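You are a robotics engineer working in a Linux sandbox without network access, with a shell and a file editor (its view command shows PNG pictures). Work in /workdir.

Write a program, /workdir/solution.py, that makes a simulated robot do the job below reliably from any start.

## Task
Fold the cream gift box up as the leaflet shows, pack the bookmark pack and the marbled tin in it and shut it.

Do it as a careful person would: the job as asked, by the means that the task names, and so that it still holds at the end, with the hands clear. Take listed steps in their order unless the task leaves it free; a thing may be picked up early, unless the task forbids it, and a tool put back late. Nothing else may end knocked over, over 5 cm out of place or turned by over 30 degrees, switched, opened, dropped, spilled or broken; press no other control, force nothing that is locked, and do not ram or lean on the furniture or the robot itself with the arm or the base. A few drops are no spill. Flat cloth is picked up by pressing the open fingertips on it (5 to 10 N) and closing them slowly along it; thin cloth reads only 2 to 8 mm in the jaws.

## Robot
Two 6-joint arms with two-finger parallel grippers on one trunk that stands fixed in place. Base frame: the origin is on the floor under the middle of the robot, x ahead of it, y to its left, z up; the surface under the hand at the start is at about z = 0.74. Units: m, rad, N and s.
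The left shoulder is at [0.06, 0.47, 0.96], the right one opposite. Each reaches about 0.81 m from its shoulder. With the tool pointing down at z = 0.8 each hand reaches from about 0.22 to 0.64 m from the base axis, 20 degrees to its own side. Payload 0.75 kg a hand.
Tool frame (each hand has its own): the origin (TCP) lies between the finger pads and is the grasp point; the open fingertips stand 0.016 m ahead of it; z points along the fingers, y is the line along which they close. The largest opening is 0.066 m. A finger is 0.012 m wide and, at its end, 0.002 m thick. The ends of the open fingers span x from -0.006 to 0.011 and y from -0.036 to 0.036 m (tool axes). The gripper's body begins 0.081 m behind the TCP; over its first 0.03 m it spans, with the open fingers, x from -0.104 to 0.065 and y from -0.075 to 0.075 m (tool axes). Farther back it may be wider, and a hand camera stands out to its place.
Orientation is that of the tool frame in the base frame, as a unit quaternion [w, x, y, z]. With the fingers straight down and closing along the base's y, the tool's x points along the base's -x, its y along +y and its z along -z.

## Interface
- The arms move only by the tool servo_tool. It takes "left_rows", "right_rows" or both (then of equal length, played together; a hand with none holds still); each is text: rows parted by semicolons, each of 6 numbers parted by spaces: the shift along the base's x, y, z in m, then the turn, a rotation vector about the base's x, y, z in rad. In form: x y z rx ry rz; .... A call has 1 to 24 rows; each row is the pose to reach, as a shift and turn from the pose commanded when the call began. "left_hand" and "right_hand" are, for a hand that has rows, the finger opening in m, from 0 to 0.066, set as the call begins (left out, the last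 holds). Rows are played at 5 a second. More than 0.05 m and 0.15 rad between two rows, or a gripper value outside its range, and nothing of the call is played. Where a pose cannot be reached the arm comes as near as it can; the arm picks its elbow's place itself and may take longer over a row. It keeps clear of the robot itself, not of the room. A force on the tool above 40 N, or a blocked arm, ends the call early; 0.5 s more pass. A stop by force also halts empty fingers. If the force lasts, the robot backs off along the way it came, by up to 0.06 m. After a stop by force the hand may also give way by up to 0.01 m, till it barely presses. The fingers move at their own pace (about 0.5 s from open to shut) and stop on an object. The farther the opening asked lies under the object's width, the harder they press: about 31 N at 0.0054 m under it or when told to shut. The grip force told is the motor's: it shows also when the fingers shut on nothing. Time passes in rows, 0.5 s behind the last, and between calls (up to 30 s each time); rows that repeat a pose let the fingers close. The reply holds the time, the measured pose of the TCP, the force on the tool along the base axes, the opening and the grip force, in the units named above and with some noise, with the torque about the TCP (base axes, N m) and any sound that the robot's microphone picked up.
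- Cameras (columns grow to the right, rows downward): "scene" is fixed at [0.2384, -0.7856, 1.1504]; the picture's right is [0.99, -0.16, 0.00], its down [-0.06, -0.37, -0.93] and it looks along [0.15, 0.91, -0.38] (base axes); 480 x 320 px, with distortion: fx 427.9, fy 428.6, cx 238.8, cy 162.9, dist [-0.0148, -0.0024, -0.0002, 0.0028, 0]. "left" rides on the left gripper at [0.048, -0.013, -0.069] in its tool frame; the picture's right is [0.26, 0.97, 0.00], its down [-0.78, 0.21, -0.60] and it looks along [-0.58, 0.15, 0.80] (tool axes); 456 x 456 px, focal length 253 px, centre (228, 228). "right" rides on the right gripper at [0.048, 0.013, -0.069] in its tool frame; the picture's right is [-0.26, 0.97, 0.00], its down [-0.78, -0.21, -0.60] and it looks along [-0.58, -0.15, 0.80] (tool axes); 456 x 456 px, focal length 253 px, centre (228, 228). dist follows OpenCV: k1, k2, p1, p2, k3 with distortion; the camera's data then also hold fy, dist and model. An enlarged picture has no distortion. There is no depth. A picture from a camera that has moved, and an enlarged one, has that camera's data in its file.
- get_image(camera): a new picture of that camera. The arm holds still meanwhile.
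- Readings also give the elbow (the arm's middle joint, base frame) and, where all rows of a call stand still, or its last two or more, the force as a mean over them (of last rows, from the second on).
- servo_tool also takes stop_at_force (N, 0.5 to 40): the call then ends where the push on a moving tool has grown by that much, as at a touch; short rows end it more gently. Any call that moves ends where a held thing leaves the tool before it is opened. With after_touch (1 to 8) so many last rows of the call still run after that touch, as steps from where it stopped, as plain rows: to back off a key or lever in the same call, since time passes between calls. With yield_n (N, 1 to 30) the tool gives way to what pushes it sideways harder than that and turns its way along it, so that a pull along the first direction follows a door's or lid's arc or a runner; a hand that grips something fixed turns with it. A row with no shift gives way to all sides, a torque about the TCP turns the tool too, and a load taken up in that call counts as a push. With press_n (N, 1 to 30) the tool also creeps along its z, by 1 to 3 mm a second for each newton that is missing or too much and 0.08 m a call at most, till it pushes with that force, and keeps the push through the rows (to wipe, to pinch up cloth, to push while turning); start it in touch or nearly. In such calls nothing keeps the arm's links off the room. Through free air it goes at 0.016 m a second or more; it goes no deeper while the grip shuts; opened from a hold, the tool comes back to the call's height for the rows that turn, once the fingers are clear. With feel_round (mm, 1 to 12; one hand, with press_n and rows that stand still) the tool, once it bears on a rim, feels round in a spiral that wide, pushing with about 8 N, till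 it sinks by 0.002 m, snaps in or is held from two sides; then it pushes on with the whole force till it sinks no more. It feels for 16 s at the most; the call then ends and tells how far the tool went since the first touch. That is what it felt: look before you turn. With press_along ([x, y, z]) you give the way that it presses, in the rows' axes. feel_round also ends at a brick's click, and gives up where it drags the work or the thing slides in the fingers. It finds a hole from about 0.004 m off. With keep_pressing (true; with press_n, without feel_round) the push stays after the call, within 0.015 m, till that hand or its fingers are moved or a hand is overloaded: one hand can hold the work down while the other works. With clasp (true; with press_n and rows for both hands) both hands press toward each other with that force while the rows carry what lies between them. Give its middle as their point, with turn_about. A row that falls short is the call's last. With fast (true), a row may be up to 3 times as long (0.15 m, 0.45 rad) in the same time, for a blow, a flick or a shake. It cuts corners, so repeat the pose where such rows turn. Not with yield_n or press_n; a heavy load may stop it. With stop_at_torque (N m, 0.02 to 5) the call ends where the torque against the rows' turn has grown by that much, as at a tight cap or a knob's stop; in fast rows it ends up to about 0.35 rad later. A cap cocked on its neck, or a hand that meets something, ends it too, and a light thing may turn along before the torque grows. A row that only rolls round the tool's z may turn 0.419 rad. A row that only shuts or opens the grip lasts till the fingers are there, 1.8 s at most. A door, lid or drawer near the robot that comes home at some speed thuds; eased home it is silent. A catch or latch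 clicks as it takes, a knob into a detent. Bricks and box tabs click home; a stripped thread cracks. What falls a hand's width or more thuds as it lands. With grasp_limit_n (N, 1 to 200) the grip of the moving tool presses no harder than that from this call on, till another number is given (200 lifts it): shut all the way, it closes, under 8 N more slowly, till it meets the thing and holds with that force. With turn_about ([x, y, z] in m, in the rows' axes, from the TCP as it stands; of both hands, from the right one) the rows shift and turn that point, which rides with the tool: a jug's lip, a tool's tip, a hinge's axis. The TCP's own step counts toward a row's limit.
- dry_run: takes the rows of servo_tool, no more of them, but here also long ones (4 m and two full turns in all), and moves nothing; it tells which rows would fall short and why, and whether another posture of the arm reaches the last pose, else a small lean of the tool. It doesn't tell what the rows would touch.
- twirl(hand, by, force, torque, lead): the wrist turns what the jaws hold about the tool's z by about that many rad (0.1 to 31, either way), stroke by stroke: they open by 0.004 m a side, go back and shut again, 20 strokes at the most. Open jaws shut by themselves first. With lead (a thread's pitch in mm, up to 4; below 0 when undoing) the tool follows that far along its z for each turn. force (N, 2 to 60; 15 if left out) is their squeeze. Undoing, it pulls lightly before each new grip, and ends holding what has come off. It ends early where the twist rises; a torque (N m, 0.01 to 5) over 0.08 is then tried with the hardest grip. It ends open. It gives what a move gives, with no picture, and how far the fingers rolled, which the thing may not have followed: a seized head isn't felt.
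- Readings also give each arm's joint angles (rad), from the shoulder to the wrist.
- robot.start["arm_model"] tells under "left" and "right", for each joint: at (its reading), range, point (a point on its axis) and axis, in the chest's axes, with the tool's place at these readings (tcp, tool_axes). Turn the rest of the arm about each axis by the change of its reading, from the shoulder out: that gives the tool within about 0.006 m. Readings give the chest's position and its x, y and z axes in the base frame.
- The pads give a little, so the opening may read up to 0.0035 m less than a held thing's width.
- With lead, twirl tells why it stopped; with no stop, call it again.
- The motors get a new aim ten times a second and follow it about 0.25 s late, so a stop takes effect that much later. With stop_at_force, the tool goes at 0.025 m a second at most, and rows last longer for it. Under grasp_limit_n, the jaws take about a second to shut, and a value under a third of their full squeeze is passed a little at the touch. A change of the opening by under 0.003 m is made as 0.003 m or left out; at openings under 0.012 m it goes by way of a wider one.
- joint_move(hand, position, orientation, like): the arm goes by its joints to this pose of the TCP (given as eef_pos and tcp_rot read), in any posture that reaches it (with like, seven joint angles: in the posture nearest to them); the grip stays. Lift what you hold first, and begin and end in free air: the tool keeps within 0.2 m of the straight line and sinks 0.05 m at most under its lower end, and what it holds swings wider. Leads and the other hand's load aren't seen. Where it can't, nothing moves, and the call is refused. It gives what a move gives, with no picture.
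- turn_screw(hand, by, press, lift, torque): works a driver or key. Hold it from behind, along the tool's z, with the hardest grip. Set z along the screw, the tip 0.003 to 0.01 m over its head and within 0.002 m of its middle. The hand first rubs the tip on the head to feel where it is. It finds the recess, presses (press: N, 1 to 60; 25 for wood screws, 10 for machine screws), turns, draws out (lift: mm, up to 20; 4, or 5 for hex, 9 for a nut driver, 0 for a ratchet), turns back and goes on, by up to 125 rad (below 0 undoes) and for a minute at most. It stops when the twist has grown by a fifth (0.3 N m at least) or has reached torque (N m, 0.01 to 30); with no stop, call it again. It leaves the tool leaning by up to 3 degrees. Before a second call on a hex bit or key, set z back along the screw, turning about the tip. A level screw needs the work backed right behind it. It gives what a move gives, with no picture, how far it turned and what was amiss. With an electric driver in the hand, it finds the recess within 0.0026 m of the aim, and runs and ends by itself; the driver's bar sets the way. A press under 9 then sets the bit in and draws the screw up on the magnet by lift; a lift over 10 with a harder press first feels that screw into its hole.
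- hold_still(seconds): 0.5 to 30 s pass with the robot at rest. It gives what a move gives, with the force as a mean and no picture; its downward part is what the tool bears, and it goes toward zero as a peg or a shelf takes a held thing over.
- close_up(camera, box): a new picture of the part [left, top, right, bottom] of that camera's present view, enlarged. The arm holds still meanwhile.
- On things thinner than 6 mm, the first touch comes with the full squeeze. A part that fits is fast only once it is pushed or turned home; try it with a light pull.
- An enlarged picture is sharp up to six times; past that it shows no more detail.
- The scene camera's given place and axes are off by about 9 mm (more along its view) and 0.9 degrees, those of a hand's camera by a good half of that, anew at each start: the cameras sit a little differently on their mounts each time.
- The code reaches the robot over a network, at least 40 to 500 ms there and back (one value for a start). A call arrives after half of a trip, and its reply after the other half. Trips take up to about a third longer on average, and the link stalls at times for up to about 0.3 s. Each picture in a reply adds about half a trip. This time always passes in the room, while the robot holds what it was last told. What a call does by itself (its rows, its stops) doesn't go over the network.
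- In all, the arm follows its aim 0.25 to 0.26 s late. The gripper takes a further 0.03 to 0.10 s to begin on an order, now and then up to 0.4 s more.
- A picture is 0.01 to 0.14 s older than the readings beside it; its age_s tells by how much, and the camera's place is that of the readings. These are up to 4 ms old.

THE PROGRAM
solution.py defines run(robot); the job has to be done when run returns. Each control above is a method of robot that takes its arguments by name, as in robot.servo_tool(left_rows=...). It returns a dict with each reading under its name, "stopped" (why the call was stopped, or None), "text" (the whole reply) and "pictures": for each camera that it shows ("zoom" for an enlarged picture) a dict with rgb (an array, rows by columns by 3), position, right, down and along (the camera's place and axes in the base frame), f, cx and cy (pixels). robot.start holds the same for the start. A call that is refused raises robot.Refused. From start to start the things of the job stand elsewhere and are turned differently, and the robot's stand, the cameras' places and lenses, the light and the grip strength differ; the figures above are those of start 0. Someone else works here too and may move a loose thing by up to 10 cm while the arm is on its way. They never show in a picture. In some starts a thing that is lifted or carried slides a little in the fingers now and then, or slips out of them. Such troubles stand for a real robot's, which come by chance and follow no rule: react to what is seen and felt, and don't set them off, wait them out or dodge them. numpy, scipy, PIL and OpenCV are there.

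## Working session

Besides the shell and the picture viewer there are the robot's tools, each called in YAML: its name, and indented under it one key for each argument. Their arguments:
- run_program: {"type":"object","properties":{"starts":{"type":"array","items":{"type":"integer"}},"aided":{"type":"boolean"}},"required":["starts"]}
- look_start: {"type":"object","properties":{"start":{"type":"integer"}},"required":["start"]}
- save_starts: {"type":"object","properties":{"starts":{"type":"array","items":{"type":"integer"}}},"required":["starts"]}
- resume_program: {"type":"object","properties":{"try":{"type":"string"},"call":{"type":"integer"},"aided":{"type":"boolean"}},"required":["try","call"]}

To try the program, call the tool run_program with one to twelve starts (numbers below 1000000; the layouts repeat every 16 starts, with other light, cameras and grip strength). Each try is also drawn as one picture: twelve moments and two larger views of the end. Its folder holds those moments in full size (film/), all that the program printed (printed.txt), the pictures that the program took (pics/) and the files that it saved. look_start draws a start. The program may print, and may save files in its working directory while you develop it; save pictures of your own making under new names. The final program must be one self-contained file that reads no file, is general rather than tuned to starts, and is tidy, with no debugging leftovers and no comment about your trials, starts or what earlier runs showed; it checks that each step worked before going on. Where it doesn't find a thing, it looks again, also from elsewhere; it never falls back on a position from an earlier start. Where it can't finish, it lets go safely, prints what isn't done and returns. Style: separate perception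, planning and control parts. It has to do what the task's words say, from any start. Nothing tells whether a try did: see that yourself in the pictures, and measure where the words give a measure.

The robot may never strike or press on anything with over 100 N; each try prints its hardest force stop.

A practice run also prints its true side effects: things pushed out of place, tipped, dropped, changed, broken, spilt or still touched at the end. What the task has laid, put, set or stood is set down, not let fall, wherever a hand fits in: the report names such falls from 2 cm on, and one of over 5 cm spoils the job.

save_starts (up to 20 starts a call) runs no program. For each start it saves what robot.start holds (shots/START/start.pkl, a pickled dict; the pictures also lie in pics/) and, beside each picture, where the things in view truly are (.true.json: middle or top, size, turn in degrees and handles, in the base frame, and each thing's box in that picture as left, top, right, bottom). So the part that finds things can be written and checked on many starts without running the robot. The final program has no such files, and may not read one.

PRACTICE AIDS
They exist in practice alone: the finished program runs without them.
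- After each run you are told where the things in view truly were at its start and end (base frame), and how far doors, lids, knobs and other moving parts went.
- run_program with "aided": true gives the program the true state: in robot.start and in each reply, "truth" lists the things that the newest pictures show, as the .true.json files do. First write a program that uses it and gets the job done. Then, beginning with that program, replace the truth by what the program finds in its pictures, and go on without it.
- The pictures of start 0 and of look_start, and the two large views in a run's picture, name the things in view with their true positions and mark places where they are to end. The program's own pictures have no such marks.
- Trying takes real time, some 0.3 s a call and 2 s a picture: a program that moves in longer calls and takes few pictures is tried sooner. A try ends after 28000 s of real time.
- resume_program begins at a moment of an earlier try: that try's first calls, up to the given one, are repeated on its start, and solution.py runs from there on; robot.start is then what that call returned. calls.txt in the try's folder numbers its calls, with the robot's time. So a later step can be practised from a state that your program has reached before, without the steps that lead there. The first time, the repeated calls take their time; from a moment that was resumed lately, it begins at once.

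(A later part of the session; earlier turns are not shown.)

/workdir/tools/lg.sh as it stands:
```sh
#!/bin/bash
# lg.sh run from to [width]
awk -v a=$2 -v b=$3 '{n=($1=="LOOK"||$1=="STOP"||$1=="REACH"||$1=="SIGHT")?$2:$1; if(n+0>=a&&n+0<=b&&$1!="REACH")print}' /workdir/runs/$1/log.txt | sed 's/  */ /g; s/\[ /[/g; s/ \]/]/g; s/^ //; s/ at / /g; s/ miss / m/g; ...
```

```bash
cd /workdir && tools/lg.sh 067_start28 556 600 260
```

```text
556 t944 R n4 [47.5 -89.8 219.6] m[2.4 -3.5 -4.7] w65.9 F[13. 11. 2.] g0 | fr=90 ri=81 in=98 ba=36 fl=55 nfe=90 nw=89 fs=89 ffe=90 fbe=89 fw=99
557 t945 R n3 [47.5 -88.7 201.3] m[2.3 -2.4 -1.] w65.9 F[14. 11. 2.] g0 | fr=90 ri=81 in=98 fl=55 ns=89 nfe=90 nw=89 fs=89 ffe=90 fbe=89 fw=99
LOOK 558 r box ok=1 q=0.79 n=382 tries=1 cpu3.9 spot [381.6 19.4 2.6] d[0.2 0.6 0.2] bias [-0.1 -0.3 0.2] err [-0.8 2.9 1.1] fr=89/90~1 ri=83/81~2 in=95/98~2 li=-2/0~4 fl=49/55~4 ns=90/89~1 nfe=86/90~1 nw=95/89~2 fs=90/89~1 ffe=86/90~2 fbe=89/89~2 fw=100/99~2
559 t952 R n10 [1.4 -56.6 116.4] m[1.4 -0.6 0.4] w65.9 F[2. 1. 3.] g0 | fr=90 ri=81 in=98 fl=55 ns=89 nfe=90 nbe=91 nw=89 fs=89 ffe=90 fbe=89
560 t953 R n3 [1.9 -56.7 93.7] m[1.9 -0.7 -0.3] w65.9 F[1. -0. 4.] g0 | fr=90 ri=81 in=98 ba=36 fl=55 ns=89 nfe=90 nbe=91 nw=89 fs=89 ffe=90 fbe=89
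LOOK 561 r box ok=1 q=0.77 n=184 tries=1 cpu0.6 spot [381.5 19.8 2.3] d[-0.1 0.4 -0.3] bias [0. -0.1 0.8] err [-0.7 3.3 0.7] fr=89/90~1 ri=83/81~2 in=95/98~2 ba=36/36~2 fl=49/55~4 ns=91/89~2 nfe=86/90~1 nbe=90/91~2 nw=95/89~2 fs=91/89~1 ffe=86/90~2 fbe=89/89~2
562 t956 L n8 [-0.3 244.2 62.9] m[-0.3 1.3 -0.2] w65.9 F[1. 0. 3.] g0 | fr=90 ri=81 in=98 fl=55 ns=89 nfe=90 nw=89 fs=89 ffe=90 fbe=89 fw=99
563 t958 L n3 [1.1 244.2 41.2] m[1.1 1.3 0.1] w65.9 F[-6. 2. 4.] g0 | fr=90 ri=81 in=98 fl=55 ns=89 nfe=90 nw=89 fs=89 ffe=90 fbe=89 fw=99
564 t959 R n5 [-0.7 -56.8 83.2] m[-0.7 -0.8 0.2] w0.0 F[2. 1. 3.] g19 | fr=90 ri=81 in=98 fl=55 ns=89 nfe=90 nw=89 fs=89 ffe=90 fbe=89 fw=99
565 t961 R n3 [-0.6 -56.1 60.5] m[-0.6 -0.1 -0.5] w0.0 F[-7. -5. 3.] g19 | fr=90 ri=81 in=98 fl=55 ns=89 nfe=90 nw=89 fs=89 ffe=90 fbe=89 fw=99
566 t962 R n4 [-0.9 -55.4 49.8] m[-0.9 0.6 0.8] w0.0 F[-1. -2. 16.] g19 | fr=90 ri=82 in=97 fl=55 ns=89 nfe=90 nw=89 fs=89 ffe=90 fbe=89 fw=99
567 t965 L n9 [-0.5 78.7 111.2] m[-0.5 -0.3 -1.6] w65.9 F[-6. 7. 3.] g0 | fr=90 ri=83 in=96 ba=90 li=8 fl=55 ns=89 nfe=91 nw=89 fs=89 ffe=91 fw=99
568 t967 L n7 [-0.8 52.5 68.5] m[-0.8 -2.7 2.3] w65.9 F[-5. 6. 5.] g0 | fr=90 ri=84 in=95 ba=90 li=45 fl=54 nfe=91 nbe=91 nw=89 ffe=91 fbe=90 fw=99
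569 t968 L n3 [-0.8 44.5 58.3] m[-0.8 4.4 -3.7] w65.8 F[-5. 9. 4.] g0 | fr=90 ri=84 in=95 ba=91 li=59 fl=54 nfe=91 nbe=91 nw=89 ffe=91 fbe=90 fw=99
570 t969 R n3 [-0.9 -55.2 51.9] m[-0.9 -0.2 -5.1] w0.0 F[8. 5. -8.] g18 | fr=89 ri=84 in=95 ba=90 li=58 fl=54 nfe=90 nbe=91 nw=89 ffe=90 fbe=90 fw=99
571 t971 R n4 [0.6 -110. 117.1] m[0.6 0. -2.9] w0.0 F[-0. 0. -5.] g18 | fr=89 ri=84 in=95 ba=90 li=58 fl=54 ns=89 nbe=91 nw=89 fs=89 fbe=90 fw=99
572 t972 R n2 [-2.5 -72.1 110.3] m[-2.5 0.8 -1.4] w0.0 F[-6. -6. 1.] g18 | fr=89 ri=84 in=95 ba=90 li=58 fl=54 nbe=91 nw=89 fs=89 ffe=90 fbe=90 fw=99
573 t973 R n4 [-0.4 -61. 90.6] m[-0.4 -0.2 -2.] w0.0 F[-7. -7. 4.] g19 | fr=89 ri=84 in=95 ba=89 li=61 fl=78 nfe=90 nbe=91 nw=89 ffe=90 fbe=90 fw=99
574 t975 L n3 [-0.6 34.8 59.8] m[-0.6 -5.3 2.4] w65.9 F[-2. 6. 7.] g0 R n3 [0.1 -51.1 74.4] m[0.1 2.1 2.] w0.0 F[-6. -9. 5.] g19 | fr=89 ri=84 in=95 ba=90 li=60 fl=112 nfe=90 nbe=91 nw=89 ffe=90 fbe=90 fw=99
575 t976 L n3 [0.9 34.6 55.9] m[0.9 -5.4 5.] w65.9 F[1. 1. 6.] g0 R n3 [-0.8 -51.7 61.5] m[-0.8 2.5 2.] w0.0 F[0. -2. 3.] g19 | fr=89 ri=84 in=95 ba=90 li=64 fl=112 nfe=90 nbe=91 nw=89 ffe=90 fbe=90 fw=99
576 t977 L n2 [1. 37.9 49.9] m[1. -2.1 3.1] w65.9 F[2. -1. 8.] g0 R n2 [-1. -55. 51.5] m[-1. 1.5 0.2] w0.0 F[3. -1. 3.] g19 | fr=89 ri=84 in=95 ba=85 li=74 fl=102 nfe=90 nbe=89 nw=89 ffe=90 fbe=89 fw=99
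577 t978 L n2 [0.9 37.1 47.9] m[0.9 -2.9 6.9] w65.9 F[-2. 2. 16.] g0 | fr=89 ri=84 in=95 ba=85 li=76 fl=99 nfe=90 nbe=89 nw=89 ffe=90 fbe=89 fw=99
578 t980 R n3 [0.8 -110.6 77.2] m[0.8 -0.6 -2.8] w0.0 F[9. 6. -6.] g19 | fr=89 ri=84 in=95 ba=85 li=77 fl=91 nfe=90 nbe=89 nw=89 ffe=90 fbe=89 fw=99
579 t981 L n2 [-3.9 41.9 48.1] m[-3.9 1.8 -13.9] w65.9 F[2. -1. -5.] g0 | fr=89 ri=84 in=95 ba=86 li=74 fl=65 nfe=90 nbe=89 nw=89 ffe=90 fbe=89 fw=99
580 t982 R n2 [1.3 -109.7 118.1] m[1.3 0.3 -1.9] w0.0 F[9. 6. -4.] g19 | fr=89 ri=84 in=95 ba=86 li=74 fl=61 ns=89 nbe=89 nw=89 fs=89 fbe=89 fw=99
581 t983 R n2 [-1.1 -72.3 111.9] m[-1.1 0.5 0.2] w0.0 F[-7. -5. 2.] g18 | fr=89 ri=84 in=95 ba=86 li=73 fl=61 ns=89 nbe=89 nw=89 ffe=90 fbe=89 fw=99
582 t984 R n4 [-2.9 -58.7 91.2] m[-2.9 2. -1.3] w0.0 F[-7. -7. 3.] g19 | fr=89 ri=84 in=95 ba=87 li=72 fl=61 nfe=90 nbe=89 nw=89 ffe=90 fbe=89 fw=99
583 t986 L n3 [-0.8 42.5 49.9] m[-0.8 2.5 -7.4] w65.9 F[1. 7. 1.] g0 R n3 [5.3 -51.9 75.] m[5.3 -1.9 3.4] w0.0 F[-7. -14. 7.] g18 | fr=89 ri=84 in=95 ba=86 li=80 fl=70 nfe=90 nbe=89 nw=89 ffe=90 fbe=89 fw=98
584 t987 L n3 [0.6 43.5 49.5] m[0.6 3.5 -1.3] w65.9 F[-5. 13. 5.] g0 R n3 [7.6 -53.9 63.5] m[7.6 -3. 4.2] w0.0 F[2. -8. 8.] g19 | fr=89 ri=84 in=95 ba=86 li=85 fl=54 nfe=90 nbe=89 nw=89 ffe=90 fbe=89 fw=96
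585 t988 L n2 [1.4 43.2 49.2] m[1.4 3.2 2.4] w65.9 F[-8. 18. 9.] g0 R n2 [7.3 -55.6 58.1] m[7.3 -2.4 7.1] w0.0 F[1. -10. 14.] g18 | fr=89 ri=84 in=95 ba=87 li=88 fl=39 nfe=90 nbe=89 nw=89 ffe=90 fbe=89 fw=96
586 t989 L n2 [4.4 43. 42.2] m[4.4 3. 1.2] w65.9 F[-7. 16. 12.] g0 | fr=89 ri=84 in=95 ba=87 li=88 fl=37 nfe=90 nbe=89 nw=89 ffe=90 fbe=89 fw=96
587 t991 R n3 [1. -111.9 76.8] m[1. -1.9 -3.2] w0.0 F[8. 6. -6.] g19 | fr=89 ri=84 in=95 ba=87 li=80 fl=50 nfe=90 nbe=89 nw=89 ffe=90 fbe=89 fw=96
588 t992 L n3 [-6.4 28.5 36.8] m[-6.4 -11.5 4.2] w65.9 F[-3. 3. 8.] g0 | fr=89 ri=84 in=95 ba=88 li=86 fl=48 nfe=90 nbe=89 nw=89 ffe=90 fbe=89 fw=96
589 t994 L n5 [0.8 80.7 121.2] m[-0.8 0.7 -1.4] w65.9 F[7. -7. -4.] g0 | fr=89 ri=84 in=95 ba=55 li=52 fl=48 nfe=90 nbe=89 nw=89 ffe=90 fbe=88 fw=96
590 t995 L n5 [-41.2 251.2 221.5] m[0.3 -0.9 -0.5] w65.9 F[7. -6. -0.] g0 | fr=89 ri=84 in=95 li=50 fl=48 ns=89 nfe=90 nbe=89 fs=89 ffe=90 fbe=88 fw=96
591 t997 L n3 [-39.8 252.8 199.4] m[1.6 0.7 -0.6] w65.9 F[0. -1. 4.] g0 | fr=89 ri=84 in=95 li=50 fl=48 ns=89 nfe=90 nbe=89 fs=89 ffe=90 fbe=88 fw=96
592 t998 R n4 [-62.8 -128.4 264.6] m[2.4 0.5 -0.2] w65.9 F[8. 6. 0.] g0 | fr=89 ri=84 in=95 ba=51 li=50 fl=48 ns=89 nfe=90 nbe=89 nw=89 ffe=90 fw=96
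593 t999 R n3 [-64.9 -128.9 242.5] m[0.4 -0. -0.4] w65.9 F[2. 0. 5.] g0 | fr=89 ri=84 in=95 ba=51 li=50 fl=48 ns=89 nfe=90 nbe=89 nw=89 ffe=90 fw=96
LOOK 594 r box ok=1 q=0.61 n=333 tries=1 cpu4.0 spot [381.7 12.2 1.9] d[0.2 -7.6 -0.4] bias [-0.1 0.6 -0.4] err [-2.4 3.7 1.] fr=88/89~1 ri=83/84~2 in=95/95~2 ba=66/51~3 li=57/50~4 fl=70/48~5 ns=90/89~1 nfe=86/90~2 nbe=90/89~2 nw=95/89~2 ffe=86/90~2 fw=100/96~
595 t1005 R n5 [-59.1 -279.3 222.2] m[1.8 1. 0.2] w65.9 F[8. 5. -0.] g0 | fr=89 ri=84 in=95 ba=51 li=50 fl=48 nfe=90 nbe=89 nw=89 ffe=90 fbe=88 fw=96
596 t1007 R n3 [-58.7 -281.9 199.4] m[2.2 -1.6 -0.6] w65.9 F[0. 0. 5.] g0 | fr=89 ri=84 in=95 ba=51 li=50 fl=48 nfe=90 nbe=89 nw=89 ffe=90 fbe=88 fw=96
```

```bash
cd /workdir && cat src/h_folding.py
```

```text
class Folder(Worker):
    """Folds the box."""

    def fold_up(self, name):
        """Folds a panel up with one hand, in as many goes as it takes to stay up."""
        site = CLAW_SITES[name]
        self.bring(name)
        for _ in range(10):
            self.approach('left', claw_aim(site, 14, 0, WIDE, HOVER), creases=site.creases[:1])
            angle = max(0., sum(self.box[crease] for crease in site.creases))
            claw = next((claw for claw in site.claws if angle < claw.below), None)
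            if claw is None:
                return
            if not self.bring(name):
                self._claw(site, claw, angle)
        raise Trouble('the %s does not stay up' % name)

    def _claw(self, site, claw, angle, press=15.5):
        """One finger stands on the card. The other closes on the panel's edge, and the hand rolls."""
        reach, height = site.length * heading(angle)
        inset, upright = min(60 - reach, claw.inset), -2.5 * (angle < 22)
        stance = lambda roll, opening, lift=0., force=0.: claw_aim(site, inset, roll, opening, lift, force)
        trace = lambda aims, opening=None, **settings: self.trace('left', aims, opening, **settings)
        self.box.expect_between(site.creases[0], angle - 4, 104 if claw.pinch else angle + 40)
        for name, crease in self.box.creases.items():
            if crease.parent in site.creases:
                self.box.expect(name, self.box[name] - 7 * bool(claw.pinch), 2.4 + 3 * bool(claw.pinch))
        trace([stance(upright, WIDE, height + 20)])
        trace([stance(upright, WIDE, *stage) for stage in ((10, 0), (6, 0), (0, 0), (0, press / 2), (0, press))], step=20)
        trace([stance(upright, inset + reach, 0, press)], claw.closing, squeeze=9, hold=3)
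        standing = self.arms['left'].opening - reach
        rolls = np.linspace(upright, claw.roll, 1 + int(np.ceil((claw.roll - upright) / 8.2)))[1:]
        trace([stance(roll, max(claw.closing, claw_opening(site.length, height, standing, roll)), 0, press) for roll in rolls])
        if claw.pinch:
            openings = np.linspace(self.arms['left'].opening, max(7, claw.closing), 5)
            trace([stance(claw.roll, opening, 0, .8 * press) for opening in openings], claw.closing, squeeze=22, hold=5 * claw.pinch)
            if claw.closing < 14:
                trace([stance(claw.roll - 2, 17, 0, 5)], 17)
            trace([stance(claw.roll - 8, 27, 0, 4)], 27, squeeze=FULL_SQUEEZE)
            trace([stance(28, 38, 0, 3), stance(18, 38, 2), stance(10, 38, 8)], 38)
            trace([stance(8, 50, 10), stance(0, 50, site.length + 15)], 50)
        else:
            narrow = self.arms['left'].opening
            wide = np.clip(narrow + 16, 50, WIDE)
            trace([stance(.7 * claw.roll, (narrow + wide) / 2, 1, 3), stance(.5 * claw.roll, wide, 4),
                   stance(.4 * claw.roll, wide, 8), stance(0, wide, .8 * site.length + 20)], wide, squeeze=FULL_SQUEEZE)

    def turn_ears(self, names, hold, peak, enough):
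        """Turns ears in, as far as `peak`, till they rest at `enough`. The other hand holds the box."""
        holding = False
        for name in names:
            ear = EARS[name]
            for go in range(4):
                self.approach(ear.hand, ear_aim(ear, self.box[name], HOVER + 5), 40, creases=[name])
                if self.box[name] >= enough - 8 * go:
                    break
                if go == 3:
                    raise Trouble('the %s does not stay in' % name)
                if not holding:
                    self.hold_down(hold)
                    holding = True
                self._turn_ear(name, peak)
        if holding:
            self.let_go(hold.hand)
            self.park(hold.hand)

    def _turn_ear(self, name, peak, force=1.4):
        ear, start, side = EARS[name], self.box[name], self.box.creases[name].parent
        outward, rest = 30 / np.tan(self.box[side] * DEG), springback(peak) + 6
        trace = lambda aims, opening=None, **settings: self.trace(ear.hand, aims, opening, **settings)
        self.box.expect_between(name, start - 4, rest + 12)
        self.box.unsettle([side], 4)
        trace([ear_aim(ear, start, height, outward + 2) for height in (HOVER + 5, 30)], 30)
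        trace([ear_aim(ear, start, 30, outward / 2)], 4, squeeze=25, hold=2)
        trace([ear_aim(ear, angle, 30, outward / 2 * max(0, 1 - angle / 40), force)
               for angle in np.linspace(start, peak - 15, int((peak - start) / 8))[1:]], lead=.8)
        trace([ear_aim(ear, angle, force=force) for angle in (peak - 7, peak)], lead=.8, hold=10)
        trace([ear_aim(ear, rest + (peak - rest) * part, force=force * part) for part in np.linspace(1, 0, 10)[1:]])
        trace([ear_aim(ear, rest, height, outward / 2) for height in (30, 30, HOVER + 5)], 25, squeeze=FULL_SQUEEZE)

    def roll_front(self):
        """Pushes the front wall up, and folds the inner wall over the ears and down inside."""
        self.approach('right', midline_aim((-150, HOVER + 10), -30), creases=['front'])
        front, rim, inner = (max(0, self.box[crease]) for crease in FRONT_CREASES)
        if rim + inner > 70:
            self._stand_front_up(front)
        else:
            self._fold_front_over(front, rim, inner)
        self.trace('left', [pressing(HOLD_BASE_FROM_BEHIND).raised(6).shifted([0, *shift]) for shift in ((0, 0), (37, 55), (95, 62))])
        self.trace('left', [pressing(HOLD_BACK_WALL).raised(height) for height in (40, 12)], HOLD_BACK_WALL.opening)
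        self.press_on(HOLD_BACK_WALL)
        for pose in FOLD_DOWN:
            self.trace('right', [fold_aim(pose)], pose.opening, step=8, turn_step=5.7, lead=.8)

    def _fold_front_over(self, front, rim, inner):
        trace = lambda aims, opening=None, **settings: self.trace('right', aims, opening, **settings)
        folding = lambda poses: [fold_aim(pose, front, rim, inner) for pose in poses]
        under = lambda angle: strip_contact(angle, rim + angle / 3, inner + angle / 4)
        start = np.maximum(under(front), [-999, 3])
        opening = min(20, (start[1] - 3) / sind(40)) if front < 20 else 44
        first = midline_aim(start, -40, opening / 2) if front < 20 else folding(FOLD_UP)[0]
        self.travel('right', first.raised(35).shifted([0, -18, 0]).at(self.box.spot), opening)
        self.hold_down(HOLD_BASE_FROM_BEHIND)
        lifting = [midline_aim(under(angle), -40, opening / 2, 2 * heading(20)) for angle in np.arange(front + 4, 22, 4)]
        trace([first.raised(0).shifted([0, -12, 0]), first] + lifting, step=12)
        trace(folding(FOLD_UP), 44, step=16, lead=.8)
        for stage in FOLD_OVER:
            trace(folding(stage), step=12, lead=.8)

    def _stand_front_up(self, front):
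        """Raises a front wall whose inner wall is folded over already."""
        angles = np.linspace(min(front, 80), 85, 6)
        outside = wall_aim(angles[0]).shifted([0, -14, 0])
        self.travel('right', outside.raised(40).at(self.box.spot), 44)
        self.hold_down(HOLD_BASE_FROM_BEHIND)
        self.trace('right', [outside.raised(10), outside.raised(4)] + [wall_aim(angle, 1.5) for angle in angles], step=12, lead=.8)

    def pinch_tabs_home(self):
        """Pinches the inner wall to the front wall. Rocking the hand outward lifts the tabs over the
        floor of the box. Once the walls lie together, the tabs are worked down into their slots."""
        arm, height = self.arms['right'], 19
        trace = lambda aims, opening=None, **settings: self.trace('right', aims, opening, lead=0, **settings)
        pinch = lambda lean, force=0.: midline_aim((-58.5, height), lean, 4.75, (0, -force))
        trace([pinch(3, 3)], 0, step=5, hold=5)
        for _ in range(9):
            if self.tabs_are_home() or height < 8:
                break
            trace([pinch(-np.interp(arm.opening, (9, 16), (5, 15)), 2)], squeeze=FULL_SQUEEZE, turn_step=3.4, hold=3)
            trace([pinch(0, 1)], turn_step=3.4, hold=3)
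            if arm.opening < 10 and not self.tabs_are_home():
                trace([pinch(5, 7), pinch(0, 4)], turn_step=2, hold=1)
                height -= 4
                if not self.tabs_are_home():
                    trace([pinch(0, force) for force in (4, 4, 8, 12)], 0, squeeze=14, hold=2)
        height = arm.pose.tip[2] - TABLE
        trace([pinch(0)], hold=1)
        trace([pinch(0)], 24, squeeze=FULL_SQUEEZE, hold=3)
        self.let_go('right')
        self.let_go('left')

    def tabs_are_home(self):
        return self.motion.clicks >= TABS

    def front_stands(self):
        """Looks whether the front wall stands, or how far it has sprung back."""
        for name in FRONT_EARS:
            self.box.expect(name, 86, 2.4)
        self.box.unsettle(('near side', 'far side') + BACK_EARS, 4)
        self.park('left')
        self.inspect('right', self.box, (0, -70, 25), ['front'], [dict(zip(FRONT_CREASES, state)) for state in FRONT_STATES])
        return self.box['front'] > 80

    def press(self, hold, force):
        self.hold_down(hold, force / 2)
        self.trace(hold.hand, [pressing(hold, force)], hold=5)
        self.let_go(hold.hand)

    def raise_back(self):
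        """Lifts the lid by a wing till the back wall stands, so that its crease sets."""
        box = self.box
        trace = lambda aims, opening=None, **settings: self.trace('left', aims, opening, **settings)
        self.approach('left', wing_aim(box['back'], box['lid']).raised(55), 40)
        back, lid = box['back'], box['lid']
        self.hold_down(HOLD_BASE_FROM_FRONT)
        box.expect_between('back', back - 4, 55)
        box.expect_between('lid', lid - 6, lid + 16)
        trace([wing_aim(back, lid).raised(height) for height in (40, 0)], 30, step=15)
        trace([wing_aim(back, lid)], 0, squeeze=12, hold=5)
        trace([wing_aim(angle, lid + angle / 5, 1) for angle in np.linspace(back, 40, 7)[1:]], lead=.8)
        trace([wing_aim(angle, lid + 8, 1) for angle in np.linspace(40, 80, 7)[1:]], lead=.8, hold=10)
        trace([wing_aim(42 + 38 * part, lid + 2 + 6 * part, part) for part in np.linspace(1, 0, 7)[1:]], lead=0)
        trace([wing_aim(42, lid + 2).raised(height) for height in (0, 0, 50)], 20, squeeze=FULL_SQUEEZE, lead=0)
        self.let_go('right')

    def swing_lid(self):
        """The left hand swings the lid over while the right one holds the box."""
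        left = lambda aims: self.trace('left', aims, lead=.8)
        back, lid = self.box['back'], self.box['lid']
        upright = max(22, lid)
        self.travel('left', lid_aim(back, lid, 85, 42, gap=25).at(self.box.spot))
        self.hold_down(HOLD_RIM_LOW, 13)
        left([lid_aim(back, lid, 85, 42, gap=5)]
             + [lid_aim(back + (82 - back) * part, lid + (upright - lid) * part, 85 + 3 * part, 42, 1.2 * part)
                for part in np.linspace(0, 1, 8)])
        left([lid_aim(82 + 8 * min(1, 3 * part), max(upright, 22 + 28 * part), 88 - 36 * part, 42 - 7 * part, 1.5 + 1.5 * part)
              for part in np.linspace(0, 1, 8)[1:]])
        left([lid_aim(90, 54, 55, 35, 3), lid_aim(90, 58, 59, 35, 3), lowering_aim(62)])
        self.trace('right', [midline_aim((-55, height), -50) for height in (52, 57)], hold=1)
        self.trace('right', [midline_aim((-100, 62), -50), BEFORE_FLAP])

    def catch_lid(self):
        """The left hand comes down on a lid that stands ajar."""
        lid = self.box['back'] + self.box['lid'] - 90
        self.travel('right', BEFORE_FLAP.at(self.box.spot), 0)
        self.travel('left', lowering_aim(lid, 0).shifted([0, 12, 25]).at(self.box.spot))
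        self.trace('left', [lowering_aim(lid, 0).shifted([0, 6, 6]), lowering_aim(62, 0)], step=10)

    def tuck_flap(self):
        """The right hand guides the flap in behind the front wall as the left one lowers the lid."""
        left = lambda aims: self.trace('left', aims, lead=.8)
        right = lambda aims, **settings: self.trace('right', aims, **settings)
        flap, arm = min(self.box['flap'], 55), self.arms['left']
        for farther in (3, 10, 17):
            tucking = lambda lid, angle: flap_aim(lid, angle, force=(angle - flap) / 14)
            right([flap_aim(62, flap, 16)])
            right([tucking(60, angle) for angle in np.linspace(flap, 77, 4)], lead=.8)
            for stage in TUCK_IN:
                self.motion.move({'left': [lowering_aim(lid, backing=3).at(self.box.spot) for lid, _ in stage],
                                  'right': [tucking(lid, angle + farther).at(self.box.spot) for lid, angle in stage]}, lead=.8)
            left([lowering_aim(lid, backing=2) for lid in (79, 82)])
            is_in = arm.pose.tip[2] - arm.goal.tip[2] < 3.8
            right([midline_aim(point, -40) for point in ((-75, 62), (-110, 80))])
            if is_in:
                left([lowering_aim(lid, 5) for lid in (87, 89, 91)])
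                break
            self.trace('left', [lowering_aim(lid) for lid in (70, 62)])
            right([BEFORE_FLAP])
        self.motion.move({'left': [arm.goal.raised(10), arm.goal.raised(40).shifted([0, 20, 0]), arm.goal.raised(90).shifted([0, 40, 0])]})

    def lid_gap(self):
        """Looks by how many degrees the lid stands open."""
        self.park('left')
        for crease, angle in zip(LID_CREASES, LID_STATES[2]):
            self.box.expect(crease, angle, 5)
        self.inspect('right', self.box, (0, 0, 45), ['back', 'lid'], [dict(zip(LID_CREASES, state)) for state in LID_STATES], 36)
        return 180 - self.box['back'] - self.box['lid']


class Packer(Folder):
    """Puts the items into the box."""

    def find(self, item):
        """Looks where an item was last seen, and then all over the table."""
        try:
            self.inspect('right', item)
        except Trouble:
            if not self.watch.search_item(item, self.scan('right', SEARCH_PLACES)):
                raise Trouble('the %s is not to be found' % item.name)
        item.level = CARD * is_in_box(item, self.box)

    def clear_away(self, item):
        goal = parking_spot(item, self.watch.ground, self.watch.others(item))
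        self.slide(item, lambda: item_stroke(item, goal, self.watch.ground),
                   lambda: np.linalg.norm(goal[:2] - item.spot[:2]) < 25)

    def is_packed(self, item):
        self.find(item)
        if item.level and not self.watch.look('right', self.box, (NEAR, MOVED)):
            self.inspect('right', self.box)
        return is_packed(item, self.box, self.watch.items)

    def pack(self, item):
        """Takes an item from where it lies and sets it down in its part of the box."""
        place = room_for(item, self.box, self.watch.items).mean(0)
        plan = lambda: packing_moves(item, self.box, place, self.watch.ground, self.watch.others(item))
        if plan() is None and not item.level:
            self.clear_away(item)
        take, put, yaw = plan() or (None,) * 3
        if take is None:
            raise Trouble('the %s cannot be taken where it lies' % item.name)
        self.approach('right', take.raised(HOVER), thing=item)
        self.trace('right', [take.raised(height) for height in (45, 25)], thing=item, lead=.8)
        self.trace('right', [take], thing=item, step=12, lead=0)
        self.trace('right', [take], 0, item, squeeze=16, hold=6, lead=0)
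        try:
            self._carry(item, take.at(item.spot), put.at(self.box.spot))
            self._look_past(item, put)
            self._set_down(put, self.box)
        except Trouble:
            if self._holds(item):
                self._carry(item, self.arms['right'].goal, take.at(item.spot))
                self._set_down(take, item)
            else:
                item.values[:2] = self.arms['right'].pose.tip[:2]
            raise
        item.values[:], item.level = [*to_world(self.box.spot, [*place, 0])[0, :2], wrapped(self.box.spot[2] + yaw)], CARD

    def _holds(self, item):
        return abs(self.arms['right'].opening - item.width) < 6

    def _carry(self, item, start, end):
        """Takes the item in the hand from the aim `start` to just over the aim `end`."""
        start, end = (goal.raised(TABLE + CLEARANCE - goal.tip[2]) for goal in (start, end))
        for path in ([start], swing('right', start, end, .14)):
            if self._holds(item):
                self.motion.move({'right': path}, step=45, carrying=True)
        if not self._holds(item):
            raise Trouble('the %s is not in the hand' % item.name)

    def _look_past(self, item, put):
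        """Looks how the box lies under the item in the hand."""
        for height in (0, 70):
            if height:
                self.trace('right', [put.raised(CLEARANCE + height)], carrying=True)
            if self.watch.look('right', self.box, (NEAR, MOVED), item):
                return
        raise Trouble('the box does not show')

    def _set_down(self, goal, thing):
        """Lowers the item in the hand to an aim in the frame of `thing`, and lets it go."""
        trace = lambda aims, opening=None, **settings: self.trace('right', aims, opening, thing, **settings)
        trace([goal.raised(height) for height in (CLEARANCE - goal.tip[2], 35)], lead=.8, carrying=True)
        trace([goal.raised(12), goal.raised(-1)], step=12, lead=0, carrying=True)
        trace([goal, goal, goal.raised(HOVER + 10)], self.arms['right'].opening + 12, squeeze=FULL_SQUEEZE, lead=0)
```

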